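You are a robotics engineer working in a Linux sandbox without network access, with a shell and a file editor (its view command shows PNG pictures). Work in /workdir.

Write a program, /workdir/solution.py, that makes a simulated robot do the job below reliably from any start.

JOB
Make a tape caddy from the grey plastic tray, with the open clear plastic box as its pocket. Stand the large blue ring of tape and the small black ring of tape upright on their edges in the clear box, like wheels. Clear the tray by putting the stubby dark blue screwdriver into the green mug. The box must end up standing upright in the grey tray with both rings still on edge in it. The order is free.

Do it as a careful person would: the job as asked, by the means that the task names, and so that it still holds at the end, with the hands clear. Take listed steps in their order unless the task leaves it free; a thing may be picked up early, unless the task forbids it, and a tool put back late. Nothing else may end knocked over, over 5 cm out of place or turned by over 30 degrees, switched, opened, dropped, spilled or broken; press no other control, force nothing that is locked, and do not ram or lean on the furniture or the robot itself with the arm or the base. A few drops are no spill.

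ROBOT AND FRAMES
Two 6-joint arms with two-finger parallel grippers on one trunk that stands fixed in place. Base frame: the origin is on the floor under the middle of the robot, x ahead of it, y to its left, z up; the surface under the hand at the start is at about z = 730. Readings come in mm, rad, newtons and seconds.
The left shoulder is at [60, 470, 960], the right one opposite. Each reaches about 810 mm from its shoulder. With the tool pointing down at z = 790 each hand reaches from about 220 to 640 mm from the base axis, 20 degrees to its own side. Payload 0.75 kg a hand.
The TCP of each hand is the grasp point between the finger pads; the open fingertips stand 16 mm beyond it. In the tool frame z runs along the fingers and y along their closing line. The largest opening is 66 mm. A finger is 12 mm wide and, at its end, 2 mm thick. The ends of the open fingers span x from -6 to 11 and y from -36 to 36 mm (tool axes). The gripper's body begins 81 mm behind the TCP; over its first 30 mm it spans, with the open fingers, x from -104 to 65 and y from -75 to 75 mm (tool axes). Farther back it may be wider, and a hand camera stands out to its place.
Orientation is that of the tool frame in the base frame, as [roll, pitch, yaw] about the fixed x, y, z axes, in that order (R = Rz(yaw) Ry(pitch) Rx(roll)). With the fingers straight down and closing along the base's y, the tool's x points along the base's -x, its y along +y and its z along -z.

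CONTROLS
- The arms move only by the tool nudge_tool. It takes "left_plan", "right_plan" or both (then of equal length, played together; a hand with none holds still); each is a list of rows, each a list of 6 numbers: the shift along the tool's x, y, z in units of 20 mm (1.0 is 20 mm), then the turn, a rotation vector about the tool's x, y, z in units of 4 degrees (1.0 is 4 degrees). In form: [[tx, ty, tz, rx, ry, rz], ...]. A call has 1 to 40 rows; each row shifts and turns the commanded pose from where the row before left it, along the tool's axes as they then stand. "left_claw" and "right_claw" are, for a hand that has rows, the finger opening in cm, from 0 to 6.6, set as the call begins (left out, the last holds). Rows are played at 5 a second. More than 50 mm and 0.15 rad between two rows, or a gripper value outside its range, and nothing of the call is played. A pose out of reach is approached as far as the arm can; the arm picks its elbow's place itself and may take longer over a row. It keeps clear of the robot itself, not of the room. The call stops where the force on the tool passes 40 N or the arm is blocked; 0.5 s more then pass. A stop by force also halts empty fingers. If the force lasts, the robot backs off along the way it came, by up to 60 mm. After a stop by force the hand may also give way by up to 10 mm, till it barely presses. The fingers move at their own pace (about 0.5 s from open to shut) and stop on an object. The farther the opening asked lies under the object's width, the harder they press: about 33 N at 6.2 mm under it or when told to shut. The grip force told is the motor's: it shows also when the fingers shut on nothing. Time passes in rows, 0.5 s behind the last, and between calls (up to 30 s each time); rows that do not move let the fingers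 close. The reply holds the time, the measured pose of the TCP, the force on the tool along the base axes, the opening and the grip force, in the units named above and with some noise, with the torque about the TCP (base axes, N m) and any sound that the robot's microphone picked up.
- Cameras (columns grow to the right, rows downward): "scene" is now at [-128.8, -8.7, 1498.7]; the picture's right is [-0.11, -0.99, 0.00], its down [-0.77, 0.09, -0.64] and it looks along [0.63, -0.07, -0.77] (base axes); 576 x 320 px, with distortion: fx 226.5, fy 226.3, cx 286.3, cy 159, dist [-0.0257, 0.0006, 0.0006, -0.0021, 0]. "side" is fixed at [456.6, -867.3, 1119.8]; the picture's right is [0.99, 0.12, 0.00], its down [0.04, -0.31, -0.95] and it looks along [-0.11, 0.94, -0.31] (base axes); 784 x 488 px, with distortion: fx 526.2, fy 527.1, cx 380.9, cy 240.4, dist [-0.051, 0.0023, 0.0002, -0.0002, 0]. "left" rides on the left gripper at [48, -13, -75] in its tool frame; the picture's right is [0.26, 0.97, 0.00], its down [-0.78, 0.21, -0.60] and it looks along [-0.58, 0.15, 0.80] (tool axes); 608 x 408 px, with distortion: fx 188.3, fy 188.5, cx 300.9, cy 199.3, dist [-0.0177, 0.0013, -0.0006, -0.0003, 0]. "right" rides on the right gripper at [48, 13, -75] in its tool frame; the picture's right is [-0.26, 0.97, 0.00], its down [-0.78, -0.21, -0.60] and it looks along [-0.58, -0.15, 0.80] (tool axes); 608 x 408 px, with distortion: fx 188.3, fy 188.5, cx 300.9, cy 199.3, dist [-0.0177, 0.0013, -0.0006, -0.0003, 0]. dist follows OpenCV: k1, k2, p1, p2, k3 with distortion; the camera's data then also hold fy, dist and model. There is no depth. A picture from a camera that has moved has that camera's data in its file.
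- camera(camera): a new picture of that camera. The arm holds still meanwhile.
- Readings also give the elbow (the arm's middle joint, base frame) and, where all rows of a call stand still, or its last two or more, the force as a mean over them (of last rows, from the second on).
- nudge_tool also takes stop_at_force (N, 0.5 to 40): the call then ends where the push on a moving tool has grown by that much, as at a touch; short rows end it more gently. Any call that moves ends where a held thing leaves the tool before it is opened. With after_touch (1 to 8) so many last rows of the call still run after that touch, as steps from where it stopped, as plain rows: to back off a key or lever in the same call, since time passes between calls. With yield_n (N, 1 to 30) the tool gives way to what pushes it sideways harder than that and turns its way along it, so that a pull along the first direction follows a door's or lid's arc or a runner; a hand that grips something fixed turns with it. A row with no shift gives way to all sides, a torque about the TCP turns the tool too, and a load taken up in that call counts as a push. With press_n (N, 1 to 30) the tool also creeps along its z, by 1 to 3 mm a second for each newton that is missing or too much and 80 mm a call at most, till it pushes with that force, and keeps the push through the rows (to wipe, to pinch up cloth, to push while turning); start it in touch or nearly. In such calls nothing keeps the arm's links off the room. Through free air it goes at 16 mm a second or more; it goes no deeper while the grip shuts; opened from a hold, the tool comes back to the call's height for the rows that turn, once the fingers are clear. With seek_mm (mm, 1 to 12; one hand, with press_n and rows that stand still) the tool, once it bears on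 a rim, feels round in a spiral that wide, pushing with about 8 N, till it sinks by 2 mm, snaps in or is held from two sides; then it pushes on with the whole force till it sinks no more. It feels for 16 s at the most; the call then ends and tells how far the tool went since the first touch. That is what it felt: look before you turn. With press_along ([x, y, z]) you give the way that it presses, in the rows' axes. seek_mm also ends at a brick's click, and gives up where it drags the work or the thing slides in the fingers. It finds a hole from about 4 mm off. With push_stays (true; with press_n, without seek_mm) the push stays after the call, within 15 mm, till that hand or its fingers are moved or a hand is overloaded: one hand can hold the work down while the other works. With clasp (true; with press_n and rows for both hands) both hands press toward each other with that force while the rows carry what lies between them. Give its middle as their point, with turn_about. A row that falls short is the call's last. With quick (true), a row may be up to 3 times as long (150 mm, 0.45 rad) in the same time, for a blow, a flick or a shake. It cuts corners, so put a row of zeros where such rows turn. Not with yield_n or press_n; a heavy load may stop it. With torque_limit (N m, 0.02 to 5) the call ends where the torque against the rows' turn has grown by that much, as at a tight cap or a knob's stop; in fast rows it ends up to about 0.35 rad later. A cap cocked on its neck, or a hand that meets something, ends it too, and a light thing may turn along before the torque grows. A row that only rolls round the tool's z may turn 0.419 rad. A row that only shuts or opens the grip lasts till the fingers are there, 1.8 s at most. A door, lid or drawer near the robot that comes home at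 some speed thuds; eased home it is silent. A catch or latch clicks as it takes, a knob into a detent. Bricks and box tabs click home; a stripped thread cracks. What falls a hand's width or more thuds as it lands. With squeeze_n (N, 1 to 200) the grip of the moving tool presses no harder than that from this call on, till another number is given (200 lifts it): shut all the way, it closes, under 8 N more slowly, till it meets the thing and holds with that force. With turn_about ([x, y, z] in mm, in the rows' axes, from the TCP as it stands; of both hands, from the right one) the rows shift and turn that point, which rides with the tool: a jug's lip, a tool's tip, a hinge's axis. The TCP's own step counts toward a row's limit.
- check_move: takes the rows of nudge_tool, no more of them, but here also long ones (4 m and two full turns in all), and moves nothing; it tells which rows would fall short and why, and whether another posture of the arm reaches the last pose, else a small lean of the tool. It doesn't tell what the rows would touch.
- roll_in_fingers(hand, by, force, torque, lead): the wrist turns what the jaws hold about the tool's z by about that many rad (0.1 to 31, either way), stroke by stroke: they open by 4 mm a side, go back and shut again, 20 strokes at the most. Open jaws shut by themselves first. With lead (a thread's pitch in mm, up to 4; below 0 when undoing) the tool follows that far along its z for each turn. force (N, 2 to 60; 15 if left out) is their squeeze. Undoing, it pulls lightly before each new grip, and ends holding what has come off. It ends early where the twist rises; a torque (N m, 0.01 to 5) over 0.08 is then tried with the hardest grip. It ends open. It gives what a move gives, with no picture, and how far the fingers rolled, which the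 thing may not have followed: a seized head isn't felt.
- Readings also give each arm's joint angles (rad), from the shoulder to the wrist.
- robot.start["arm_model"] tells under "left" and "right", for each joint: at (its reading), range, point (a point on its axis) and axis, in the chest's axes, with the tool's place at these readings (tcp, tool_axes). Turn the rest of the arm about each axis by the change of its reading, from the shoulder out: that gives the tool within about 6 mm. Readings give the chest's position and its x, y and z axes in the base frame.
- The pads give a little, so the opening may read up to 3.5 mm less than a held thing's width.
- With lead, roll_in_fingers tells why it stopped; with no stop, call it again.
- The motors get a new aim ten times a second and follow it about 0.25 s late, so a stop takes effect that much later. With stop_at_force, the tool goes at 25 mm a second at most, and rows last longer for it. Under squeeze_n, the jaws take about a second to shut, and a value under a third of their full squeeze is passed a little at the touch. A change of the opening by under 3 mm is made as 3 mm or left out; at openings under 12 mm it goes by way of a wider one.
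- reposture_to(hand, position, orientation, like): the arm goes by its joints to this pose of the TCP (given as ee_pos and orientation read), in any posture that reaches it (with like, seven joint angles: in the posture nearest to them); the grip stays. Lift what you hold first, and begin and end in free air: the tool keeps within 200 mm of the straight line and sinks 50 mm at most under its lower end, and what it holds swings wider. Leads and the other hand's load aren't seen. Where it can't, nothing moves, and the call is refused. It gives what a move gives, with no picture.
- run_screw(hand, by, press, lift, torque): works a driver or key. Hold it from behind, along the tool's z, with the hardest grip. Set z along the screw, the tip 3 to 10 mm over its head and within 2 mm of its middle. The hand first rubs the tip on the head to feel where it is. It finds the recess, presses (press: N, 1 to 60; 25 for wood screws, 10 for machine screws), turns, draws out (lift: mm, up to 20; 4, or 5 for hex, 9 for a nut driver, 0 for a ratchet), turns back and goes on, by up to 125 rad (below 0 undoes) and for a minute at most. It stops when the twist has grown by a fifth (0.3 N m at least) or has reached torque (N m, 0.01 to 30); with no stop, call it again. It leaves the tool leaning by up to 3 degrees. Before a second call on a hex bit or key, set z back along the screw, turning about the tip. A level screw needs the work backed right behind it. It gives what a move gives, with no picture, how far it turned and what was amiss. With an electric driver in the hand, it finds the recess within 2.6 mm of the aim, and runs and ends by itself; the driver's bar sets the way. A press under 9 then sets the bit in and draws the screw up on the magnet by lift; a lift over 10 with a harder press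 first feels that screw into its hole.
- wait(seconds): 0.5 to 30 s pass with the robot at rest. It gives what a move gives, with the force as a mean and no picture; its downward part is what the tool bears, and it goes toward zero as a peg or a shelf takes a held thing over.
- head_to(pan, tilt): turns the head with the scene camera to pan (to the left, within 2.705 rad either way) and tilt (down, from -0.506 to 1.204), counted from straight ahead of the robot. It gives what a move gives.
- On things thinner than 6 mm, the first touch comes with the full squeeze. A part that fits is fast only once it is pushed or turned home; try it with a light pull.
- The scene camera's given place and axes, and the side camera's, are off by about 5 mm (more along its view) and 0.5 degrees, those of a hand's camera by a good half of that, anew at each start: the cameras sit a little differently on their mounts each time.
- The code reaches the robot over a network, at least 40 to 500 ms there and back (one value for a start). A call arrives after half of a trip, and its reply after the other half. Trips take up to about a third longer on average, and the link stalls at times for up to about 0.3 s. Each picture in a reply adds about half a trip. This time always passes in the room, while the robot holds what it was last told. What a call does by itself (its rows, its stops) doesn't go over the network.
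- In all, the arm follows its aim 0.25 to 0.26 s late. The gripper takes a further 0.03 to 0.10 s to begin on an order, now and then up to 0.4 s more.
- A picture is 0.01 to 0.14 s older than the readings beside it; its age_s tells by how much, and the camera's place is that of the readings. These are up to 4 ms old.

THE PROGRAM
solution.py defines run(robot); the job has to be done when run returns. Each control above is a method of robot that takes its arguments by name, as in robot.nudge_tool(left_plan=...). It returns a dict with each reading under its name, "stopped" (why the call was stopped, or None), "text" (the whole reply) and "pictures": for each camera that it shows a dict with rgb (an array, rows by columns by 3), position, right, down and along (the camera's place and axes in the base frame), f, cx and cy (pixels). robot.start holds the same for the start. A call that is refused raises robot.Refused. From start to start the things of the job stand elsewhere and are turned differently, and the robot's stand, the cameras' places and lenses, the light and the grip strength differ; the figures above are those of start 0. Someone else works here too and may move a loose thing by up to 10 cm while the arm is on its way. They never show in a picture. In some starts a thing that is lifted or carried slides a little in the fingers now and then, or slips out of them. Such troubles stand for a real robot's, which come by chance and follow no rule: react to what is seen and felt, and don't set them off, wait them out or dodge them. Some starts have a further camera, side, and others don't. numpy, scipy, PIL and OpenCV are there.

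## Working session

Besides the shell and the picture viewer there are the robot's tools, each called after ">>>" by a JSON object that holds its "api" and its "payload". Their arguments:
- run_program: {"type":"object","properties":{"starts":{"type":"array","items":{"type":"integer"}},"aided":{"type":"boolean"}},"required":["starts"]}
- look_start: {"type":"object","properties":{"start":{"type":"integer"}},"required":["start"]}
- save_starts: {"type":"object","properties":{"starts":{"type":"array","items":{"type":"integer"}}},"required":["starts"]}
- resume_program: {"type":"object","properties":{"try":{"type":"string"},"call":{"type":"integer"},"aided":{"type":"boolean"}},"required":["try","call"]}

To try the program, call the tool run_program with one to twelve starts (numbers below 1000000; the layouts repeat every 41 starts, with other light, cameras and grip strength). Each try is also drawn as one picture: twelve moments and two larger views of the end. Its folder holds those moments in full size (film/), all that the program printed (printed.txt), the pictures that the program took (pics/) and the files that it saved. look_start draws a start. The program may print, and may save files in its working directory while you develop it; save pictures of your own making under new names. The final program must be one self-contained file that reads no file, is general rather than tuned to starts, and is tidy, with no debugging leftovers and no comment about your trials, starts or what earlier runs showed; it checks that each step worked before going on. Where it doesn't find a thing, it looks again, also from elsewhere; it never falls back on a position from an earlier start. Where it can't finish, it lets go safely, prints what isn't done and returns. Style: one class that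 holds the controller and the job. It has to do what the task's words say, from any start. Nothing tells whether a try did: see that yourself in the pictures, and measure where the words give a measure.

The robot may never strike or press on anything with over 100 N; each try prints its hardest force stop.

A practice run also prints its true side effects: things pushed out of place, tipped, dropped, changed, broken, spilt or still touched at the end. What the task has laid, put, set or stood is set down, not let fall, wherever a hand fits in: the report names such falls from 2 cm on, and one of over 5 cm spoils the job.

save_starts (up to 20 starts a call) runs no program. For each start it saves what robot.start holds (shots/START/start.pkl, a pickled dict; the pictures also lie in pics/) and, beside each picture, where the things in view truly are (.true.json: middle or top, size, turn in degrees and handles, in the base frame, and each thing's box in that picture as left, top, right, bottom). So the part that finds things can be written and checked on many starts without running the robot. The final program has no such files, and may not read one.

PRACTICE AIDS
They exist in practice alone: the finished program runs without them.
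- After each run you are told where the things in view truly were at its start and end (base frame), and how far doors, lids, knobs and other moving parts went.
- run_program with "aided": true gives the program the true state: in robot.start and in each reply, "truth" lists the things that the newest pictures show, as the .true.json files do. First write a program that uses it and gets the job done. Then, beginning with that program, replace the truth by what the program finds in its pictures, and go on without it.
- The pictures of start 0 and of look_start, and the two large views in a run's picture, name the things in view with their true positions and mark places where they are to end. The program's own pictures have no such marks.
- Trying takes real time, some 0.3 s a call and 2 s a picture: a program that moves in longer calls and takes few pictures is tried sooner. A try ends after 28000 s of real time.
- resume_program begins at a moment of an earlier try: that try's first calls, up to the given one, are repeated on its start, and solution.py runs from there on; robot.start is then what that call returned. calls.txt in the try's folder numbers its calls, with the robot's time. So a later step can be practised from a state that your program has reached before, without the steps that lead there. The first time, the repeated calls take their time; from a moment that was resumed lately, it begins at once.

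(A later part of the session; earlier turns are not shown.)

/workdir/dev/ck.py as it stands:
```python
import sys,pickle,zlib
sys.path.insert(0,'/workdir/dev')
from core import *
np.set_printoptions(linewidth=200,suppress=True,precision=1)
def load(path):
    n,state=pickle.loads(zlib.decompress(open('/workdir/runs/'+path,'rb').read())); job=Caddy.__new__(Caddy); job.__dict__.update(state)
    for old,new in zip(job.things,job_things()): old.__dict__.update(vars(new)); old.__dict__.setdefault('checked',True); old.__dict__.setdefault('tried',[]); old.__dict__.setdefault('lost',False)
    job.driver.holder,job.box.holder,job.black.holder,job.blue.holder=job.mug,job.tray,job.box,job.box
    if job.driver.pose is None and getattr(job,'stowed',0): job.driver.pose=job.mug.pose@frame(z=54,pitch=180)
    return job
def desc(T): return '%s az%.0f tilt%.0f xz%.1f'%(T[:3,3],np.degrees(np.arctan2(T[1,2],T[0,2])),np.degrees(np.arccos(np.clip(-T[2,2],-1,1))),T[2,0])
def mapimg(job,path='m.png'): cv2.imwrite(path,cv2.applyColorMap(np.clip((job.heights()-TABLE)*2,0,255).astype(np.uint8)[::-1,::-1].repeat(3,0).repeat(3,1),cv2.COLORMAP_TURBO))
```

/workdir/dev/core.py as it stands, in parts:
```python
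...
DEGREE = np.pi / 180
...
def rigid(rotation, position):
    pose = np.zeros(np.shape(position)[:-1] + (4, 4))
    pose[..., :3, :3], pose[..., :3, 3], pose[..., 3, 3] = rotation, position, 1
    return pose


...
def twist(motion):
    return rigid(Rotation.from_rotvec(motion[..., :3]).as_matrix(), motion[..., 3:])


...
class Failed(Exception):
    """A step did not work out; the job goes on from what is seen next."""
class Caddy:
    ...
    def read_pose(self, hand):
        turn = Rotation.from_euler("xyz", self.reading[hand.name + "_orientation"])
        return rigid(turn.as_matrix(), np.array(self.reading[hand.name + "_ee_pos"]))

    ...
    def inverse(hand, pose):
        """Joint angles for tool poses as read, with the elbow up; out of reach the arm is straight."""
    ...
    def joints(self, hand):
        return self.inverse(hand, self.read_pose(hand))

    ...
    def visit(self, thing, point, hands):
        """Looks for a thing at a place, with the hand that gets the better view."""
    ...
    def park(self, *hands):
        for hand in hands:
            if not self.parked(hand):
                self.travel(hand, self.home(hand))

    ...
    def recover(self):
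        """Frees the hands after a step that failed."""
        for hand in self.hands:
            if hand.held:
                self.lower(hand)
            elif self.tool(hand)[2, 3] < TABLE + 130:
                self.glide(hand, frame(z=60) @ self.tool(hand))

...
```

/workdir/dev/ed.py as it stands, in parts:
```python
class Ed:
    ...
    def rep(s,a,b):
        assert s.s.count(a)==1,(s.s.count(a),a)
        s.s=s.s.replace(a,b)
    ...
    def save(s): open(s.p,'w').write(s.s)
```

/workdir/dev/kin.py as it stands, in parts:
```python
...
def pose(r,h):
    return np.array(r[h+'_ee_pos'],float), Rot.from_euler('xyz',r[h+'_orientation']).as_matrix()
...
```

```bash
cd /workdir/dev; sed -n 760,1210p core.py
```

```text
    @staticmethod
    def widen(heights, margin):
        size = 2 * round(margin / CELL) + 1
        return cv2.dilate(heights, cv2.getStructuringElement(cv2.MORPH_ELLIPSE, (size, size)))

    def map_table(self):
        """Finds how high other objects may stand at each place: up to where bare table shows behind."""
        self.clutter[:] = 300
        for thing in self.things:
            if thing.pose is not None:
                mask = np.zeros(MAP_SHAPE, np.uint8)
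                corners = np.stack(self.cells(apply(thing.pose, thing.edges[:, :3]))[::-1], 1)
                self.clutter[self.widen(cv2.fillConvexPoly(mask, cv2.convexHull(corners), 1), 12) > 0] = 0
        for view in self.views:
            self.locate(view)
            bare = cv2.erode(view.bare.astype(np.uint8), np.ones((2 + bool(view.hand),) * 2, np.uint8)) > 0
            for height in (0, 10, 20, 30, 45, 60, 80, 100, 125, 150, 180, 220):
                index = np.argwhere(self.clutter > height * 1.15)
                points = np.c_[index * CELL + MAP_CORNER, np.full(len(index), TABLE + height)]
                place, free = self.pixels(view, points)
                free[free] = bare[tuple((place[free] + 0.5).astype(int).T[::-1])]
                self.clutter[tuple(index[free].T)] = height * 1.15

    def heights(self, limit=300, without=None):
        """The map of all that stands on the table, with unknown objects cut off at a limit."""
        heights = np.minimum(self.clutter, limit) + np.float32(TABLE)
        heights[:165 // CELL + 1] = 835
        for thing in self.things:
            if thing.pose is not None and thing is not without and not thing.carried:
                points = apply(thing.pose, thing.body)
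                np.maximum.at(heights, self.cells(points), points[:, 2])
        return cv2.morphologyEx(heights, cv2.MORPH_CLOSE, np.ones((2, 2), np.uint8))

    def clearance(self, heights, points):
        """The least distance of each set of points from the map, up to the widest margin."""
        widened = np.dstack([self.widen(heights, margin) for margin in MARGINS])
        over = (points[..., 2:].astype(np.float32) - widened[self.cells(points)]).min(-2)
        return np.minimum(np.maximum(over, (-np.inf, *MARGINS[:-1])).min(-1), MARGINS[-1])

    def strain(self, hand, poses, opening, without=None):
        """How awkward tool poses are for reach and room; infinite where they are impossible."""
        cost = np.full(poses.shape[:-2], np.inf)
        able = poses[..., 2, 2] < -0.1
        if not able.any():
            return cost
        joints = self.joints_for(hand, poses[able])
        room = np.minimum(joints - JOINT_LOW, JOINT_HIGH - joints)
        cost[able] = np.where(room.min(-1) < 0, np.inf,
                              np.sum(np.maximum(0, 1 - room / 0.3) ** 2, -1) + 0.05 * joints[:, 3] ** 2)
        for limit, worst in ((30, np.inf), (300, 3)):
            heights = self.heights(limit, without)
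            for points, allowance, least, good in ((hand.body, 0, 4, 25), (finger_points(opening), 6, 0, 10)):
                able = np.isfinite(cost)
                gap = self.clearance(heights - allowance, apply(poses[able], points))
                cost[able] += np.where(gap < least, worst, 1.5 * np.maximum(0, 1 - gap / good) ** 2)
        return cost

    def rim_strain(self, hand, poses, opening, holder):
        """How near tool poses come to the wall of the holder that they reach into."""
        points = apply(poses, np.vstack([hand.body, finger_points(opening)]))
        outside = self.beyond(holder, points)
        gap = np.maximum(np.abs(outside - 9) - 9, points[..., 2] - holder.pose[2, 3] - holder.height).min(-1)
        return np.where(gap < -3, np.inf, 2 * np.maximum(0, 1 - gap / 10) ** 2)

    def open_spots(self, thing):
        """Places on the table with room for a thing, and how cramped each is."""
        room = cv2.distanceTransform((self.heights(without=thing) < TABLE + 3).astype(np.uint8), cv2.DIST_L2, 5) * CELL
        spots = frames(x=np.arange(260, 660, 20), y=np.arange(-560, 320, 20), z=TABLE)
        spare = room[self.cells(spots[:, :3, 3])] - thing.radius - 8
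        keep = (spare > 0) & (self.beyond(self.tray, spots[:, :3, 3]) > 0)
        return spots[keep], 2 * np.maximum(0, 1 - spare[keep] / 45) ** 2

    # ---------------------------------------------------------------- moving

    @staticmethod
    def lag(hand, joints, way):
        """How far each joint trails its command through weight and friction, moving this way."""
        pitch = joints[1] + joints[2]
        elbow = 3.41 * np.sin(pitch) + 0.63 * (np.sin(pitch) * np.cos(joints[4])
                                               + np.cos(pitch) * np.sin(joints[4]) * np.cos(joints[3]))
        load = np.array([0, elbow + 5.9 * np.sin(joints[1]), elbow, 0, 0, 0])
        friction = np.array([0.13, 0, 0, 0.15, 0.25, 0.25]) + np.abs(load) * [0, 0.16, 0.13, 0, 0, 0]
        return (way * friction - load * [0, 0.1, 0.03, 0, 0, 0]) * DEGREE + np.where(way > 0, *hand.bias)

    def take_over(self, hand):
        """Commands the tool to where it is, so that the pose from which all rows count is known."""
        hand.command, read = self.read_pose(hand), self.reading
        self.reading = self.robot.reposture_to(hand=hand.name, position=read[hand.name + "_ee_pos"],
                                               orientation=read[hand.name + "_orientation"],
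                                               like=read[hand.name + "_joint angles"])

    def play(self, hand, poses, opening=None):
        """Commands the tool through these poses."""
        steps = untwist(inv(np.array([hand.command, *poses[:-1]])) @ np.array(poses))
        rows = np.c_[steps[:, 3:] / 20, steps[:, :3] / (4 * DEGREE)].tolist()
        for first in range(0, len(rows), 40):
            order = {hand.name + "_plan": rows[first:first + 40]}
            if opening is not None:
                order[hand.name + "_claw"] = float(np.clip(opening / 10, 0, 6.6))
            try:
                self.reading = self.robot.nudge_tool(**order)
            except self.robot.Refused as refusal:
                raise Failed(f"a move of the {hand.name} arm was refused: {refusal}")
            hand.command = poses[:first + 40][-1]
            if self.reading["stopped"]:
                hand.command = self.read_pose(hand)
                if hand.held and "left the tool" in self.reading["stopped"] and self.width(hand) < 4:
                    raise Failed(f"the {self.unload(hand).name} slipped out of the fingers")
                raise Failed(f"the {hand.name} arm stopped: {self.reading['stopped']}")

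    def follow(self, hand, path, opening=None, learn=True):
        """Takes the joints along a path, commanding ahead of their lag so that they keep to it."""
        previous = self.joints(hand)
        lead, way = self.inverse(hand, hand.command) - previous, np.zeros(6)
        commands = [previous + lead]
        for joints in path:
            change = np.clip((joints - previous) / (0.06 * DEGREE), -1, 1)
            way += (np.sign(change) - way) * np.abs(change)
            lead += (self.lag(hand, joints, np.sign(change)) - lead) * np.abs(change)
            step = untwist(inv(self.forward(hand, commands[-1])) @ self.forward(hand, joints + lead))
            pieces = int(max(norm(step[:3]) / 0.14, norm(step[3:]) / 47)) + 1
            commands += list(np.linspace(commands[-1], joints + lead, pieces + 1)[1:])
            previous = joints
        self.play(hand, self.forward(hand, np.array(commands[1:] + commands[-1:])), opening)
        if learn:
            miss = np.clip(path[-1] - self.joints(hand), -0.6 * DEGREE, 0.6 * DEGREE)
            hand.bias = np.clip(hand.bias + 0.7 * miss * [way > 0.8, way < -0.8], -1.2 * DEGREE, 1.2 * DEGREE)

    @staticmethod
    def eased(motion, speed):
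        """Fractions of a motion, one for each row, that start and end gently."""
        count = int(1.5 * max(norm(motion[3:]) / speed, norm(motion[:3]) / (speed * 0.004))) + 1
        return (1 - np.cos(np.pi * np.arange(1, count + 1) / count))[:, None] / 2

    def line(self, hand, start, goal, speed):
        motion = untwist(inv(start) @ goal)
        return self.joints_for(hand, start @ twist(self.eased(motion, speed) * motion))

    def glide(self, hand, *goals, speed=12, opening=None, within=None, learn=True):
        """Moves the tool in straight lines and, unless it is held up, corrects it to within so many mm."""
        for attempt in range(4):
            ends = [self.tool(hand), *(goals[-1:] if attempt else goals)]
            path = np.vstack([self.line(hand, a, b, speed) for a, b in zip(ends, ends[1:])])
            if np.abs(np.diff(np.vstack([self.joints(hand), path]), axis=0)).max() > 0.6:
                raise Failed(f"the {hand.name} arm cannot go straight there")
            self.follow(hand, path, opening, learn)
            miss = untwist(inv(goals[-1]) @ self.tool(hand))
            if within is None or norm(miss[3:]) > 15 or norm(miss * [40, 40, 40, 0.7, 1, 0.7]) < within:
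                break
        return norm(miss[3:])

    def travel(self, hand, goal):
        """Goes to a pose by the lowest way that keeps the hand and its load clear of everything."""
        points = np.vstack([hand.body, finger_points(self.width(hand) if hand.held else 66)]
                           + ([apply(inv(hand.grip), hand.held.body[::3])] if hand.held else []))
        heights, start = self.heights(190), self.tool(hand)
        lifts = np.array([(a, b) for a in (0, 25, 55, 90, 140, 200) for b in (0, 25, 55, 90, 140, 200)])
        ends = np.stack([frame(z=lifts[:, 0]) @ start, frame(z=lifts[:, 1]) @ goal], 1)
        joints = self.joints_for(hand, ends)
        sweeps = self.true_pose(hand, np.linspace(joints[:, 0], joints[:, 1], 30, axis=1))
        gaps = self.clearance(heights, apply(sweeps, points)).min(1)
        awkward = np.maximum(0, np.maximum(JOINT_LOW - joints, joints - JOINT_HIGH)).max(2)
        jump = np.abs(joints - [self.joints(hand), self.joints_for(hand, goal)]).max(2) > 1
        best = np.argmin(lifts.sum(1) + 25 * np.maximum(0, 18 - gaps) + 8000 * (awkward + jump).sum(1))
        speed = 24 if hand.held else 36
        (first, last), (a, b) = ends[best], joints[best]
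        steps = untwist(inv(sweeps[best, :-1]) @ sweeps[best, 1:])
        length = np.r_[0, 0, norm(steps[:, :3], axis=1).sum(), 0, 0, norm(steps[:, 3:], axis=1).sum()]
        path = [self.line(hand, start, first, speed)] * int(lifts[best, 0] > 0)
        path += [a + self.eased(length, speed) * (b - a)]
        path += [self.line(hand, last, goal, speed)] * int(lifts[best, 1] > 0)
        self.follow(hand, np.vstack(path), None if hand.held else 66)

    @staticmethod
    def home(hand):
        return frame(280, hand.shoulder[1] - 30, 1080, pitch=180)

    def parked(self, hand):
        return norm((self.tool(hand) - self.home(hand))[:3, 3]) < 80

    def park(self, *hands):
        for hand in hands:
            if not self.parked(hand):
                self.travel(hand, self.home(hand))

    def make_way(self, hand):
        self.park(self.left if hand is self.right else self.right)

    def set_fingers(self, hand, opening):
        self.play(hand, [hand.command] * 4, opening)

    # ---------------------------------------------------------------- planning

    def variants(self, thing):
        """All poses of a resting thing that differ only by its symmetry."""
        rest, period = min(thing.rests, key=lambda rest: abs(abs(rest[0][2, 2]) - abs(thing.pose[2, 2])))
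        ahead = thing.pose[:3, 0 if abs(rest[2, 2]) > 0.5 else 2]
        heading = (period > 0) * np.arctan2(ahead[1], ahead[0]) / DEGREE
        return frame(*thing.pose[:2, 3], self.support(thing, thing.pose[:3, 3]), heading) @ rest @ thing.symmetry

    def pick_cost(self, hand, thing, hold, tools):
        """What it takes to grip a thing with the tool at these poses."""
        cost = self.strain(hand, tools, hold.opening, thing) + 2 * np.abs(tools[..., 2, 1])
        for before, after, share in ((frame(), frame(z=-80), 0.3), (frame(z=30), frame(), 0.1),
                                     (frame(), hold.entry, 0.2)):
            able = np.isfinite(cost)
            cost[able] += share * self.strain(hand, before @ tools[able] @ after, hold.opening, thing)
        return cost

    def place_cost(self, hand, thing, hold, goal, tools):
        """What it takes to set a thing down, for tool poses that are listed by the goal's places."""
        cost = self.strain(hand, tools, hold.release, goal.holder or thing) + 2 * np.abs(tools[..., 2, 1])
        able = np.isfinite(cost)
        cost[able] += 0.3 * self.strain(hand, frame(z=goal.lift) @ tools[able], hold.release, thing)
        if goal.holder:
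            looks_away = np.clip(-4 * tools[able][:, 2, 0], 0, 1.6) * (goal.holder is not self.mug)
            cost[able] += looks_away + self.rim_strain(hand, tools[able], hold.release, goal.holder)
        return (cost.T + goal.cost).T

    def ways_to(self, goal, hand, thing, hold, grips):
        """For each grip, the least that it takes to set the thing down at a goal."""
        poses = goal.places[:, None] @ thing.symmetry
        return np.array([self.place_cost(hand, thing, hold, goal, poses @ grip).min(initial=np.inf) for grip in grips])

    def final_goal(self, thing, hand=None):
        """The poses in which a thing may end, with the heights to stop at on the way down."""
        holder = thing.holder
        if thing is self.driver:
            leans = frames(yaw=np.arange(0, 360, 15), pitch=[170, 162, 154])[:, None]
            places = frame(*holder.pose[:2, 3], TABLE + 31) @ leans @ frames(x=[0, -7], z=[-28, -40])
            return Record(holder=holder, places=places.reshape(-1, 4, 4), cost=np.tile([0, 1.5], 2 * len(leans)),
                          lift=110, stops=(80, 45, 10, -2))
        if thing is self.box:
            shifts = frames(x=[-13, -6, 0, 6, 13], y=[-14, 0, 14], z=[4], yaw=[-12, -5, 0, 5, 12])
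            places = holder.pose @ shifts
            cost = np.sum((untwist(shifts) * [0, 0, 4, 0.04, 0.04, 0]) ** 2, 1)
            cost += (places[:, 0, 3] - places[:, 0, 3].min()) / 50
            return Record(holder=holder, places=places, cost=cost, lift=50, stops=(40, 20, 8, -2))
        other, sides = self.black if thing is self.blue else self.blue, np.array([-1, 1]) * (28 - thing.width * 0.66)
        if self.in_place(other):
            beside = (inv(holder.pose) @ other.pose)[1, 3]
            sides = [(beside - np.copysign(other.width / 2 + 29, beside)) / 2]
        places = holder.pose @ frames(y=sides, z=[4], yaw=[90]) @ thing.rests[1][0]
        wrong_side = (places[:, 1, 3] < holder.pose[1, 3]) == (thing is self.black)
        return Record(holder=holder, places=places, cost=2.0 * wrong_side, lift=80, stops=(66, 48, 28, 8, 1.5))

    def table_goal(self, thing, hand):
        """Poses on the open table, rated by room, by the way there, and by the grip that is to follow."""
        final = self.final_goal(thing)
        last = min(self.hands, key=lambda hand: norm(hand.shoulder - thing.holder.pose[:3, 3]))
        spots, cost = self.open_spots(thing)
        reach = np.max([norm(spots[:, :2, 3] - each.shoulder[:2], axis=1) for each in (hand, last)], 0)
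        cost += norm(spots[:, :2, 3] - thing.pose[:2, 3], axis=1) / 600
        keep = np.argsort(cost + np.maximum(0, reach - 580) / 40)[:36]
        rests = np.vstack([frame(yaw=np.arange(0, period or 1, 15)) @ rest for rest, period in thing.rests])
        places = (spots[keep, None] @ rests).reshape(-1, 4, 4)
        sequel = np.full(len(places), 12.0)
        for hold in thing.holds:
            onward = self.ways_to(final, last, thing, hold, hold.grips) + hold.cost
            for k in np.argsort(onward)[:min(4, np.isfinite(onward).sum())]:
                tools = places[:, None] @ thing.symmetry @ hold.grips[k]
                sequel = np.minimum(sequel, onward[k] + self.pick_cost(last, thing, hold, tools).min(1))
        return Record(holder=None, places=places, cost=np.repeat(cost[keep], len(rests)) + 0.6 * sequel,
                      lift=30, stops=(7, -1))

    def plans(self, thing, make_goal):
        """The hands and grips that can take a thing to a goal, each with what that takes."""
        for hand in self.hands:
            goal = None
            for hold in thing.holds:
                tools = self.variants(thing)[:, None] @ hold.grips
                picks = self.pick_cost(hand, thing, hold, tools) + hold.cost + 0.5 * (hand is self.left)
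                picks += 0.1 * np.abs(self.joints_for(hand, tools) - self.joints(hand)).max(-1)
                for tool in thing.tried:
                    picks += 2 * np.exp(-apart(tool, tools.reshape(-1, 4, 4)) / 40).reshape(picks.shape)
                for k in np.flatnonzero(np.isfinite(picks.min(0))):
                    goal = goal or make_goal(thing, hand)
                    yield Record(hand=hand, hold=hold, grip=hold.grips[k], tool=tools[np.argmin(picks[:, k]), k],
                                 cost=picks[:, k].min() + self.ways_to(goal, hand, thing, hold, hold.grips[[k]])[0],
                                 make_goal=make_goal)

    def choose(self, thing):
        """The easiest way to bring a thing to its place or, failing that, to a better spot on the table."""
        plans = list(self.plans(thing, self.final_goal))
        if not any(plan.cost < 8 for plan in plans):
            plans += self.plans(thing, self.table_goal)
        if not any(np.isfinite(plan.cost) for plan in plans):
            raise Failed(f"there is no way to move the {thing.name}")
        return min(plans, key=lambda plan: plan.cost)

    # ---------------------------------------------------------------- picking and placing

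    def pick(self, thing, plan):
        """Comes up to a thing, looking at it again from afar and from close by, and grips it."""
        hand, hold, tool, seen = plan.hand, plan.hold, plan.tool, False
        thing.tried.append(tool)
        self.make_way(hand)
        self.travel(hand, tool @ frame(z=-95))
        for gap in (40, 0):
            thing.mark = None
            seen |= self.look(hand, thing)
            tools = self.variants(thing) @ plan.grip
            if apart(tool, tools).min() > 25:
                raise Failed(f"the {thing.name} has moved")
            if not (thing.checked and (seen or gap)):
                thing.checked = False
                raise Failed(f"the {thing.name} is not where it was")
            tool = tools[np.argmin(apart(tool, tools))]
            if gap:
                self.glide(hand, tool @ hold.entry @ frame(z=-gap), within=2, speed=18)
        thing.checked = False
        self.glide(hand, tool @ hold.entry @ frame(z=-26), opening=hold.opening, within=1.5)
        if self.glide(hand, *[tool @ hold.entry] * int(hold.entry[:3, 3].any()), tool, speed=8, learn=False) > 7:
            self.glide(hand, self.tool(hand) @ frame(z=-50))
            raise Failed(f"something is in the way of the {thing.name}")
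        self.set_fingers(hand, 0)
        if not hold.widths[0] <= self.width(hand) <= hold.widths[1]:
            self.set_fingers(hand, hold.opening)
            self.glide(hand, self.tool(hand) @ frame(z=-50))
            raise Failed(f"the grip missed the {thing.name}")
        hand.held, hand.hold, thing.carried, thing.mark = thing, hold, True, None
        hand.grip = plan.grip @ frame(*(untwist(inv(tool) @ self.tool(hand))[3:] * [1, 0, 1]))

    def hover(self, hand, make_goal):
        """Carries the held thing over its place, makes sure of that place, and aims again from there."""
        thing, tool, arrived = hand.held, None, False
        for attempt in range(7):
            goal = make_goal(thing, hand)
            tools = goal.places[:, None] @ thing.symmetry @ hand.grip
            cost, tools = self.place_cost(hand, thing, hand.hold, goal, tools).ravel(), tools.reshape(-1, 4, 4)
            if not np.isfinite(cost).any():
                break
            tool, earlier = tools[np.argmin(cost + (apart(tool, tools) / 30 if attempt else 0))], tool
            if arrived and apart(tool, earlier) < 15:
                return goal, tool
            self.travel(hand, frame(z=goal.lift) @ tool)
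            holders = [goal.holder] if goal.holder else []
            for holder in holders:
                holder.checked &= attempt > 0
            self.look(hand, *holders)
            arrived = all(holder.checked for holder in holders)
            if not self.verify(*holders):
                break
        raise Failed(f"there is no way to set the {thing.name} down")

    def place(self, hand, make_goal):
        """Lifts the held thing, lowers it at its place until it rests, and lets go."""
        self.glide(hand, frame(z=35) @ self.tool(hand))
        self.look(hand)
        goal, tool = self.hover(hand, make_goal)
        for height in goal.stops[:-1]:
            if self.glide(hand, frame(z=height) @ tool, within=1.5, speed=10) > 6:
                raise Failed(f"something is in the way of the {hand.held.name}")
        self.glide(hand, frame(z=goal.stops[-1]) @ tool, speed=4, learn=False)
        self.let_go(hand)

    def let_go(self, hand):
        thing, hold = self.unload(hand), hand.hold
        for opening in (min(self.width(hand) + 6, hold.release), hold.release):
            self.set_fingers(hand, opening)
        away = self.tool(hand) @ frame(z=-60) if hold.backs else frame(z=60) @ self.tool(hand)
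        self.glide(hand, away, speed=10)
        self.glide(hand, frame(z=20) @ away @ frame(z=-30), speed=25, opening=66)
        self.look(hand, thing)

    def unload(self, hand):
        """Notes that the held thing now rests below the hand, and that all near it may have been moved."""
        thing = hand.held
        thing.pose = self.settled(thing, self.tool(hand) @ inv(hand.grip))
        hand.held, thing.carried = None, False
        for other in self.things:
            if other.pose is not None and other is not self.tray and norm((other.pose - thing.pose)[:2, 3]) < 90:
                other.checked = False
        return thing

    def transfer(self, thing):
        """Moves a thing once; if it cannot be set down as planned, it goes back on the table."""
        self.map_table()
        plan = self.choose(thing)
        self.pick(thing, plan)
        for make_goal in [plan.make_goal] * 3 + [self.table_goal] * 3:
            try:
                return self.place(plan.hand, make_goal)
            except Failed as failure:
                if not thing.carried:
                    raise
                print(failure)
        self.lower(plan.hand)

    def lower(self, hand):
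        """Brings the held thing straight down until it rests on whatever is there, and lets go."""
        while apply(self.tool(hand) @ inv(hand.grip), hand.held.body)[:, 2].min() > TABLE + 3:
            if self.glide(hand, frame(z=-6) @ self.tool(hand), speed=4, learn=False) > 3.5:
                break
        self.let_go(hand)

    # ---------------------------------------------------------------- the job

    def in_place(self, thing):
        """Whether a thing is in its holder, and standing as it should."""
        if thing.pose is None or thing.carried:
            return False
        if thing is self.box:
            return self.beyond(self.tray, apply(thing.pose, thing.body[thing.body[:, 2] < 10])).max() < 3
        return self.beyond(thing.holder, thing.pose[:3, 3]) < 0 and (thing is self.driver or abs(thing.pose[2, 2]) < 0.3)

    def ready_for(self, thing):
        """Whether the steps that must come before this thing's have been done."""
        if thing is self.box:
            return self.driver.pose is None or self.beyond(self.tray, self.driver.pose[:3, 3]) > 0
        return thing is self.driver or self.in_place(self.box)

    def recover(self):
        """Frees the hands after a step that failed."""
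        for hand in self.hands:
            if hand.held:
                self.lower(hand)
            elif self.tool(hand)[2, 3] < TABLE + 130:
                self.glide(hand, frame(z=60) @ self.tool(hand))

    def step(self, thing):
        """Moves a thing on toward its place, and tells whether there was any need and way to."""
        if not self.verify(thing.holder, thing) or self.in_place(thing) or not self.ready_for(thing):
            return False
        self.transfer(thing)
        return True

    def work(self):
        order = [self.driver, self.box, self.black, self.blue]
        for thing in order * 3:
            for _ in range(4):
                try:
                    self.recover()
                    if not self.step(thing):
                        break
                except Failed as failure:
                    print(failure)
        for thing in order:
            if not (thing.checked and self.in_place(thing)):
                print(f"not done: the {thing.name} is not seen to stand in the {thing.holder.name}")
        self.park(*self.hands)

    def run(self):
        self.survey()
        self.work()


def run(robot):
    Caddy(robot).run()
```

```bash
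cd /workdir/dev; cat fe.py; cat build.py; cat debug.py; cat ed.py; ls /workdir /workdir/dev | head -100
```

```text
from ck import *
import glob
from scipy.optimize import least_squares
np.set_printoptions(precision=2)
for a in sys.argv[1:]:
  d='/workdir/runs/'+a; L=pickle.load(open(d+'/log.pkl','rb')); job=load(sorted(glob.glob(d+'/ck*'))[0][14:])
  for h in job.hands:
    h.bias*=0; job.reading=L[0][2]; cmd=c0=job.read_pose(h); D=[]; q0=job.joints(h)
    for n,(name,k,r) in enumerate(L):
        if name=='reposture_to' and k['hand']==h.name: cmd=c0=rigid(Rotation.from_euler('xyz',k['orientation']).as_matrix(),np.array(k['position'])); print(r['text'][:0],r['stopped'],r[h.name+'_ee_pos'],k['position'])
        if h.name+'_plan' in k:
            for row in np.array(k[h.name+'_plan']): cmd=cmd@twist(np.r_[row[3:]*4*DEGREE,row[:3]*20])
            job.reading=r; q=job.joints(h)
            if r['stopped']: break
            if len(k[h.name+'_plan'])<14: D.append((cmd,q,np.sign(q-q0),np.abs(q-q0)>.6*DEGREE))
            q0=q
    C,Q,W,M=map(np.array,zip(*D)); G=np.array([job.lag(h,q,0*w) for q,w in zip(Q,W)]); F=np.array([job.lag(h,q,w) for q,w in zip(Q,W)])-G
    def res(x,full=False):
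        r=(job.inverse(h,c0@twist(x[:6]*[DEGREE,DEGREE,DEGREE,1,1,1])@inv(c0)@C)-Q-G*x[6]-F*x[7:13])/DEGREE
        return r if full else r[M]
    s=least_squares(res,np.r_[np.zeros(6),np.ones(7)],loss='soft_l1',f_scale=.15); r=res(s.x,True); r0=res(np.r_[np.zeros(6),s.x[6:]],True)
    nom=untwist(inv(c0)@frame(*c0[:3,3],pitch=180))[:3]/DEGREE
    print(a[4:],'E',s.x[:6],'nominal',nom,'g%.2f'%s.x[6],'f',s.x[7:],'rms',np.array([np.median(np.abs(r[M[:,j],j])) for j in range(6)]),'was',np.array([np.median(np.abs(r0[M[:,j],j])) for j in range(6)]))
    print('     start',c0[:3,3],(c0@twist(s.x[:6]*[DEGREE,DEGREE,DEGREE,1,1,1]))[:3,3])
# usage: build.py [steps] [checkpoint]
import sys,os,py_compile
a=sys.argv[1:]
s=open('/workdir/dev/core.py').read();s=s[:s.index('def run(robot):')]
open('/workdir/solution.py','w').write(s+'STEPS=[%s]; RESUME=%r\n'%(a[0] if a else 99, os.path.join('/workdir/runs',a[1]) if len(a)>1 else None)+open('/workdir/dev/debug.py').read())
py_compile.compile('/workdir/solution.py',doraise=True); print('built',a)


import pickle, time, traceback, os, zlib
np.set_printoptions(linewidth=200, suppress=True, precision=1)
NAMES={'tray':'ball tray','blue ring':'masking tape','black ring':'insulating tape','mug':'mug','screwdriver':'stubby screwdriver','box':'spares box'}
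class Tap:
    def __init__(s, robot): s.robot=robot; s.start=robot.start; s.Refused=robot.Refused; s.log=[('start',{},robot.start)]; s.truth={}; s.keep(robot.start)
    def keep(s,r):
        for t in r.get('truth') or []:
            for k,n in NAMES.items():
                if t['name']==n and ('top' in t)==(k=='tray'): s.truth[k]=t
    def __getattr__(s, name):
        def call(**k):
            r=getattr(s.robot,name)(**k); s.keep(r); s.last=r
            s.log.append((name,k,{**r,'pictures':{c:{**p,'rgb':cv2.imencode('.png',p['rgb'])[1]} for c,p in r['pictures'].items()}})); return r
        return call
class Debug(Caddy):
    def __init__(s, robot):
        s.out=open('log.txt','w'); s.items=[]; s.txt=''; s.t0=time.process_time(); super().__init__(robot)
    def say(s,*a): print('%3d'%(len(s.robot.log)-1),*a,file=s.out,flush=True)
    def desc(s,T): return '%s az%.0f tilt%.0f xz%.1f'%(T[:3,3],np.degrees(np.arctan2(T[1,2],T[0,2])),np.degrees(np.arccos(np.clip(-T[2,2],-1,1))),T[2,0])
    def note(s,v,th,m,tr):
        old=th.mark; super().note(v,th,m,tr); s.txt+=' %s%s %.2f/%.1f'%(th.name[:3],('*' if th.mark is not old else '')+('' if tr else '~'),m.quality,m.seen); s.items.append((th.edges,inv(v.pose)@m.pose,(255,0,255)))
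    def search(s,v,th,c,span):
        m=super().search(v,th,c,span); s.txt+=' [%s?%d %.2f/%.1f]'%(th.name[:3],span[0],m.quality,m.seen); return m
    def fit_resting(s,v,th,p):
        m=super().fit_resting(v,th,p)
        if p is th.pose and m.seen>.3 and m.quality<=th.sure-.11: s.txt+=' (%s %.2f/%.1f)'%(th.name[:3],m.quality,m.seen); s.items.append((th.edges,inv(v.pose)@m.pose,(255,128,0)))
        return m
    def fit(s,*a):
        m=super().fit(*a); s.fits.append(m); return m
    def take(s,hand=None):
        s.fits=[]; s.view=super().take(hand); return s.view
    def check_grip(s,v):
        old=v.hand.grip
        try: super().check_grip(v)
        finally:
            m=max(s.fits,key=lambda m:m.score); d=untwist(inv(old@frame(*PAD))@v.hand.grip@frame(*PAD))
            s.txt+=' HELD %.2f/%.1f n%d rot%s sh%s w%.1f'%(m.quality,m.seen,len(s.fits),-d[:3]/DEGREE,-d[3:],v.width)
            if m.quality: s.items.append((v.hand.held.edges,inv(v.pose)@m.pose,(0,255,0)))
    def look(s,hand=None,*w):
        s.txt=''; s.items=[]; s.view=None
        try: return super().look(hand,*w)
        finally:
            v=s.view; s.say('look',hand.name[0] if hand else 's',[t.name[:3] for t in w],s.txt)
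            for th in list(w)[:1]+([hand.held] if hand and hand.held else []):
                t=s.robot.truth.get(th.name)
                if th.pose is not None and t: s.say('     est',th.pose[:3,3],'z-axis',np.degrees(np.arctan2(th.pose[1,2],th.pose[0,2])).round(1),np.degrees(np.arccos(np.clip(th.pose[2,2],-1,1))).round(1),'x-yaw',np.degrees(np.arctan2(th.pose[1,0],th.pose[0,0])).round(1),'| true',t.get('centre',t.get('top')),t.get('yaw'),t.get('tilt'),t.get('foot_top_z'))
            if v is not None:
                p=list(s.robot.last['pictures'].values())[0]; im=cv2.undistort(p['rgb'],v.lens,np.array(p['dist']))
                for e,pose,col in s.items:
                    l=s.trace(v,e,(v.pose@pose)[None])
                    for u in l.place[l.shown]: cv2.circle(im,tuple(np.round(u*16).astype(int)),12,col,-1,cv2.LINE_AA,4)
                n=len(s.robot.log)-1; cv2.putText(im,str(n),(5,400),0,.7,(255,255,0),2); cv2.imwrite('o%03d.jpg'%n,im[...,::-1])
    def glide(s,hand,*g,**k):
        n=len(s.robot.log); r=super().glide(hand,*g,**k); T=s.tool(hand); d=untwist(inv(g[-1])@T)
        s.say('  glide',hand.name[0],s.desc(g[-1]),'err',T[:3,3]-g[-1][:3,3],d[:3]/DEGREE,'n%d'%(len(s.robot.log)-n),'F',np.array(s.reading[hand.name+'_force']),'w',s.width(hand)); return r
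    def travel(s,hand,g,**k):
        n=len(s.robot.log); super().travel(hand,g,**k); T=s.tool(hand)
        s.say('  travel',hand.name[0],s.desc(g),'err',T[:3,3]-g[:3,3],'q',np.degrees(s.joints(hand)).round().astype(int),'rows',sum(len(c[1].get(hand.name+'_plan',[])) for c in s.robot.log[n:]),'w',s.width(hand))
    def set_fingers(s,hand,o,*a,**k):
        super().set_fingers(hand,o,*a,**k); s.say('  fingers',o,s.width(hand),s.tool(hand)[:3,3])
    def collar_in_mug(s,v):
        r=super().collar_in_mug(v); s.txt+=' COLLAR'*int(r); return r
    def choose(s,th):
        p=super().choose(th); s.say('PLAN',th.name,p.hand.name,p.make_goal.__name__[:5],'hold',[h is p.hold for h in th.holds].index(True),'cost %.2f'%p.cost,s.desc(p.tool),'cpu %.0f'%(time.process_time()-s.t0)); return p
    def place(s,*a):
        try: return super().place(*a)
        except Failed as f: s.say('PLACE FAILED',f); raise
    def step(s,th):
        if th.checked and th.holder.checked and s.in_place(th): return False
        n=len(s.robot.log)-1
        open('ck%03d.pkl'%n,'wb').write(zlib.compress(pickle.dumps((n,{k:v for k,v in s.__dict__.items() if k not in ('robot','out','view','fits','items')})),1))
        if STEPS[0]<=0: return False
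        STEPS[0]-=1; s.say('STEP',th.name)
        try: return super().step(th)
        except Failed as f: s.say('FAILED',f); raise
    def survey(s):
        super().survey(); cv2.imwrite('map.png',cv2.applyColorMap(np.clip((s.heights()-TABLE)*2,0,255).astype(np.uint8)[::-1,::-1].repeat(3,0).repeat(3,1),cv2.COLORMAP_TURBO))
def run(robot):
    tap=Tap(robot)
    if RESUME:
        n,state=pickle.loads(zlib.decompress(open(RESUME,'rb').read())); job=Debug.__new__(Debug); job.__dict__.update(state)
        tap.log+=[('old',{},{})]*n; job.robot=tap; job.out=open('log.txt','w'); job.t0=time.process_time(); job.fits=[]; job.items=[]
        for old,new in zip(job.things,job_things()): old.__dict__.update(vars(new)); old.__dict__.setdefault('checked',True); old.__dict__.setdefault('tried',[]); old.__dict__.setdefault('lost',False)
        job.driver.holder,job.box.holder,job.black.holder,job.blue.holder=job.mug,job.tray,job.box,job.box
        if job.driver.pose is None and getattr(job,'stowed',0): job.driver.pose=job.mug.pose@frame(z=54,pitch=180)
    else: job=Debug(tap)
    try: job.work() if RESUME else job.run()
    except Exception: job.say(traceback.format_exc()); print(traceback.format_exc()[-400:])
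    for h in job.hands: e=job.errors[h.slots]; job.say(h.name,np.degrees(e[:6]),e[6:9],e[12:],'bias',(h.bias/DEGREE).round(2).tolist())
    job.say('cpu %.0f'%(time.process_time()-job.t0),'clock',job.reading.get('clock'))
    pickle.dump(tap.log,open('log.pkl','wb'))
class Ed:
    def __init__(s,p='/workdir/dev/core.py'): s.p=p; s.s=open(p).read()
    def rep(s,a,b):
        assert s.s.count(a)==1,(s.s.count(a),a)
        s.s=s.s.replace(a,b)
    def between(s,a,b,new):
        i=s.s.index(a); j=s.s.index(b,i+1); assert s.s.count(a)==1,a
        s.s=s.s[:i]+new+s.s[j:]
    def save(s): open(s.p,'w').write(s.s)
/workdir:
__pycache__
data
dev
pics
runs
shots
solution.py
start0

/workdir/dev:
b1.py
b3.py
bak
bench.py
build.py
cal0.pkl
cal1.pkl
cal3.pkl
cal8.pkl
ck.py
common.py
core.py
debug.py
ed.py
exp2.py
exp3.py
fe.py
fin.py
fit1.py
gap.py
jq.py
kin.py
lg.sh
list.py
list2.py
m.png
m2.png
mo.py
off.py
p1.py
p2.py
prof.npy
t1.py
t10.py
t11.py
t12.py
t2.py
t3.py
t4.py
t5.py
t6.py
t7.py
t8.py
t9.py
u1.py
u2.py
u3.py
u4.py
u5.py
v1.py
v2.py
v3.py
v4.py
vp.py
w1.py
w2.py
w3.py
```

```bash
cd /workdir/dev; ls /workdir/runs | tail -8; cat > fe2.py <<'EOF'
from ck import *
import glob
from scipy.optimize import least_squares
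np.set_printoptions(precision=3)
D=[]
for d in sorted(sum([glob.glob('/workdir/runs/'+a+'*') for a in sys.argv[1:]],[])):
  if not os.path.exists(d+'/log.pkl'): continue
  L=pickle.load(open(d+'/log.pkl','rb')); job=load(sorted(glob.glob(d+'/ck*'))[0][14:])
  for h in job.hands:
    h.bias*=0; job.reading=L[0][2]; cmd=job.read_pose(h); q0=job.joints(h); n0=len(D)
    for n,(name,k,r) in enumerate(L):
        if name=='reposture_to' and k['hand']==h.name: cmd=rigid(Rotation.from_euler('xyz',k['orientation']).as_matrix(),np.array(k['position']))
        if h.name+'_plan' in k:
            for row in np.array(k[h.name+'_plan']): cmd=cmd@twist(np.r_[row[3:]*4*DEGREE,row[:3]*20])
            job.reading=r; q=job.joints(h)
            if r['stopped']: cmd=job.read_pose(h); q0=q; continue
            if len(k[h.name+'_plan'])<14: D.append(((job.inverse(h,cmd)-q)/DEGREE,q,np.sign(q-q0),np.abs(q-q0)>.6*DEGREE,np.full(6,n0)))
            q0=q
Y,Q,W,M,I=map(np.array,zip(*D))
p=Q[:,1]+Q[:,2]; wr=np.sin(p)*np.cos(Q[:,4])+np.cos(p)*np.sin(Q[:,4])*np.cos(Q[:,3])
el=3.41*np.sin(p)+.63*wr; sh=el+5.9*np.sin(Q[:,1]); o=np.ones(len(Q))
w3=-np.sin(p)*np.sin(Q[:,4])*np.sin(Q[:,3]); w4=np.cos(p)*np.sin(Q[:,4])+np.sin(p)*np.cos(Q[:,4])*np.cos(Q[:,3])
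for j,X in enumerate([[W[:,0],o],[W[:,1]*abs(sh),sh],[W[:,2]*abs(el),el],[W[:,3],w3],[W[:,4],w4],[W[:,5],o]]):
    X=np.array(X).T[M[:,j]]; y=Y[M[:,j],j]; s=least_squares(lambda x:X@x-y,np.zeros(X.shape[1]),loss='soft_l1',f_scale=.1)
    print(j,len(y),s.x,'med',np.median(abs(s.fun)).round(3),'p90',np.percentile(abs(s.fun),90).round(3))
EOF
cat ck.py; OMP_NUM_THREADS=1 python3 fe2.py 020
```

```text
019_start28
019_start29
019_start47
019_start58
019_start69
019_start91
020_start47
020_start58
import sys,pickle,zlib
sys.path.insert(0,'/workdir/dev')
from core import *
np.set_printoptions(linewidth=200,suppress=True,precision=1)
def load(path):
    n,state=pickle.loads(zlib.decompress(open('/workdir/runs/'+path,'rb').read())); job=Caddy.__new__(Caddy); job.__dict__.update(state)
    for old,new in zip(job.things,job_things()): old.__dict__.update(vars(new)); old.__dict__.setdefault('checked',True); old.__dict__.setdefault('tried',[]); old.__dict__.setdefault('lost',False)
    job.driver.holder,job.box.holder,job.black.holder,job.blue.holder=job.mug,job.tray,job.box,job.box
    if job.driver.pose is None and getattr(job,'stowed',0): job.driver.pose=job.mug.pose@frame(z=54,pitch=180)
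    return job
def desc(T): return '%s az%.0f tilt%.0f xz%.1f'%(T[:3,3],np.degrees(np.arctan2(T[1,2],T[0,2])),np.degrees(np.arccos(np.clip(-T[2,2],-1,1))),T[2,0])
def mapimg(job,path='m.png'): cv2.imwrite(path,cv2.applyColorMap(np.clip((job.heights()-TABLE)*2,0,255).astype(np.uint8)[::-1,::-1].repeat(3,0).repeat(3,1),cv2.COLORMAP_TURBO))Traceback (most recent call last):
  File "/workdir/dev/fe2.py", line 7, in <module>
    if not os.path.exists(d+'/log.pkl'): continue
           ^^
NameError: name 'os' is not defined. Did you forget to import 'os'?
```

```bash
cd /workdir/dev; sed -i 's/^import glob/import glob,os/' fe2.py; OMP_NUM_THREADS=1 python3 fe2.py 020
```

```text
0 23 [0.141 0.038] med 0.034 p90 0.111
1 43 [ 0.155 -0.203] med 0.113 p90 0.495
2 39 [ 0.12  -0.126] med 0.221 p90 0.55
3 31 [ 0.096 -0.272] med 0.093 p90 0.43
4 41 [ 0.253 -0.528] med 0.125 p90 0.456
5 41 [0.2   0.101] med 0.187 p90 0.528
```

```bash
cd /workdir/dev; cp core.py bak/core_021.py; python3 - <<'EOF'
from ed import Ed
e=Ed()
e.rep("load * [0, 0.1, 0.03, 0, 0, 0]","load * [0, 0.2, 0.11, 0, 0, 0]")
e.rep("friction = np.array([0.13, 0, 0, 0.15, 0.25, 0.25]) + np.abs(load) * [0, 0.16, 0.13, 0, 0, 0]","friction = np.array([0.13, 0, 0, 0.13, 0.25, 0.2]) + np.abs(load) * [0, 0.16, 0.13, 0, 0, 0]")
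e.rep('''        self.reading = self.robot.reposture_to(hand=hand.name, position=read[hand.name + "_ee_pos"],
                                               orientation=read[hand.name + "_orientation"],
                                               like=read[hand.name + "_joint angles"])
''','''        self.order(self.robot.reposture_to, hand=hand.name, position=read[hand.name + "_ee_pos"],
                   orientation=read[hand.name + "_orientation"], like=read[hand.name + "_joint angles"])
''')
e.rep('''    def take_over(self, hand):''','''    def order(self, control, **arguments):
        try:
            self.reading = control(**arguments)
        except self.robot.Refused as refusal:
            raise Failed(f"a move was refused: {refusal}")

    def take_over(self, hand):''')
e.rep('''            order = {hand.name + "_plan": rows[first:first + 40]}
            if opening is not None:
                order[hand.name + "_claw"] = float(np.clip(opening / 10, 0, 6.6))
            try:
                self.reading = self.robot.nudge_tool(**order)
            except self.robot.Refused as refusal:
                raise Failed(f"a move of the {hand.name} arm was refused: {refusal}")
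''','''            claw = {} if opening is None else {hand.name + "_claw": float(np.clip(opening / 10, 0, 6.6))}
            self.order(self.robot.nudge_tool, **{hand.name + "_plan": rows[first:first + 40]}, **claw)
''')
e.rep('''        for hand in self.hands:
            self.take_over(hand)
        self.park(*self.hands)
        self.reading = self.robot.head_to(pan=-0.1, tilt=0.9)
''','''        for hand in self.hands:
            self.attempt(self.take_over, hand)
        self.attempt(self.park, *self.hands)
        self.order(self.robot.head_to, pan=-0.1, tilt=0.9)
''')
e.rep('''                    self.visit(thing, thing.pose[:3, 3], [hand])
''','''                    self.attempt(self.visit, thing, thing.pose[:3, 3], [hand])
''')
e.rep('''    def step(self, thing):''','''    def attempt(self, action, *arguments):
        """Begins an action with free hands, and gives its result, or None if it fails."""
        try:
            self.recover()
            return action(*arguments)
        except Failed as failure:
            print(failure)
            return None

    def step(self, thing):''')
e.rep('''                try:
                    self.recover()
                    if not self.step(thing):
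                        break
                except Failed as failure:
                    print(failure)
''','''                if self.attempt(self.step, thing) is False:
                    break
''')
e.rep('''{thing.holder.name}")
        self.park(*self.hands)
''','''{thing.holder.name}")
        self.attempt(self.park, *self.hands)
''')
e.save()
EOF
python3 build.py; cat fin.py gap.py lg.sh
```

```text
built []
import sys,glob,pickle,re,numpy as np
from off import NAMES
for a in sys.argv[1:]:
  for d in sorted(glob.glob('/workdir/runs/'+a+'*'),key=lambda d:int(d.split('start')[1])):
    L=pickle.load(open(d+'/log.pkl','rb')); T={}
    for name,k,r in L:
        for t in r.get('truth') or []:
            for kk,n in NAMES.items():
                if t['name']==n and ('top' in t)==(kk=='tray'): T[kk]=t
    txt=open(d+'/log.txt').read(); s=''
    if 'box' in T and 'blue ring' in T:
        b=T['box']; y=np.radians(b['yaw']); R=np.array([[np.cos(y),np.sin(y)],[-np.sin(y),np.cos(y)]])*np.sign(np.cos(y))
        s='box tilt %s'%b.get('tilt')
        for k in ('black ring','blue ring'): t=T[k]; s+=' | %s %s z%.0f tilt %s'%(k[:3],(R@(np.array(t['centre'][:2])-b['centre'][:2])).round(),t['centre'][2],t.get('tilt'))
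    print(d[14:],s,'|',txt.strip().split('\n')[-1][4:],'fails',[m for m in re.findall(r'^ *(\d+) (?:PLACE )?FAILED',txt,re.M)])
from ck import *
import glob,re
def dense(width):
    sections = np.array([[-80, -26, 24, 7, 30], [-57, -26, 24, 6.6, 30], [-35, -19, 20, 4.5, 23], [16, -4, 10, 0, 2.5]])
    rows = [[np.interp(z, sections[:, 0], column) for column in sections.T] for z in range(-80, 17, 3)]
    return np.array([[x, side * (width / 2 + y), z] for z, *s in rows for x in np.linspace(*s[:2],7) for y in np.linspace(*s[2:],4) for side in (-1, 1)])
for a in sys.argv[1:]:
  for d in sorted(glob.glob('/workdir/runs/'+a+'*'),key=lambda d:int(d.split('start')[1])):
    txt=open(d+'/log.txt').read(); n=int(re.findall(r'(\d+) +fingers 40',txt)[-1])
    cks=sorted(glob.glob(d+'/ck*')); ck=[c for c in cks if int(c[-7:-4])<n][-1]; job=load(ck[14:])
    L=pickle.load(open(d+'/log.pkl','rb')); job.reading=L[n][2]; h=job.right; T=job.tool(h)
    P=apply(T,dense(40)); o=job.beyond(job.box,P); up=P[:,2]-job.box.pose[2,3]-61
    g=np.hypot(np.maximum(0,np.abs(o-3)-3),np.maximum(up,0))+np.minimum(up,0)*(np.abs(o-3)<3)
    B=apply(inv(job.black.pose),P); gb=np.hypot(np.maximum(0,np.abs(B[:,2])-9.5),np.maximum(0,norm(B[:,:2],axis=1)-31))
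    tr=[t for name,k,r in L[:n] for t in r.get('truth') or [] if t['name']=='masking tape'][-1]; te=[t for name,k,r in L for t in r.get('truth') or [] if t['name']=='masking tape'][-1]
    print(d[14:],desc(T),'yz%.2f'%T[2,1],'rim %.1f black %.1f'%(g.min(),gb.min()),'strain %.1f'%job.rim_strain(h,T[None],40,job.box)[0],'moved',np.array(te['centre'][:2])-tr['centre'][:2],(te['yaw']-tr['yaw']+90)%180-90)
#!/bin/sh
# usage: lg.sh run lo hi [pattern]
awk -v lo=$2 -v hi=$3 '$1+0>=lo && $1+0<=hi' /workdir/runs/$1/log.txt | grep -E "${4:-look|est|PLAN|FAIL|STEP}" | sed -e 's/  */ /g' -e 's/z-axis/z/' -e 's/x-yaw/x/' | cut -c1-170
```

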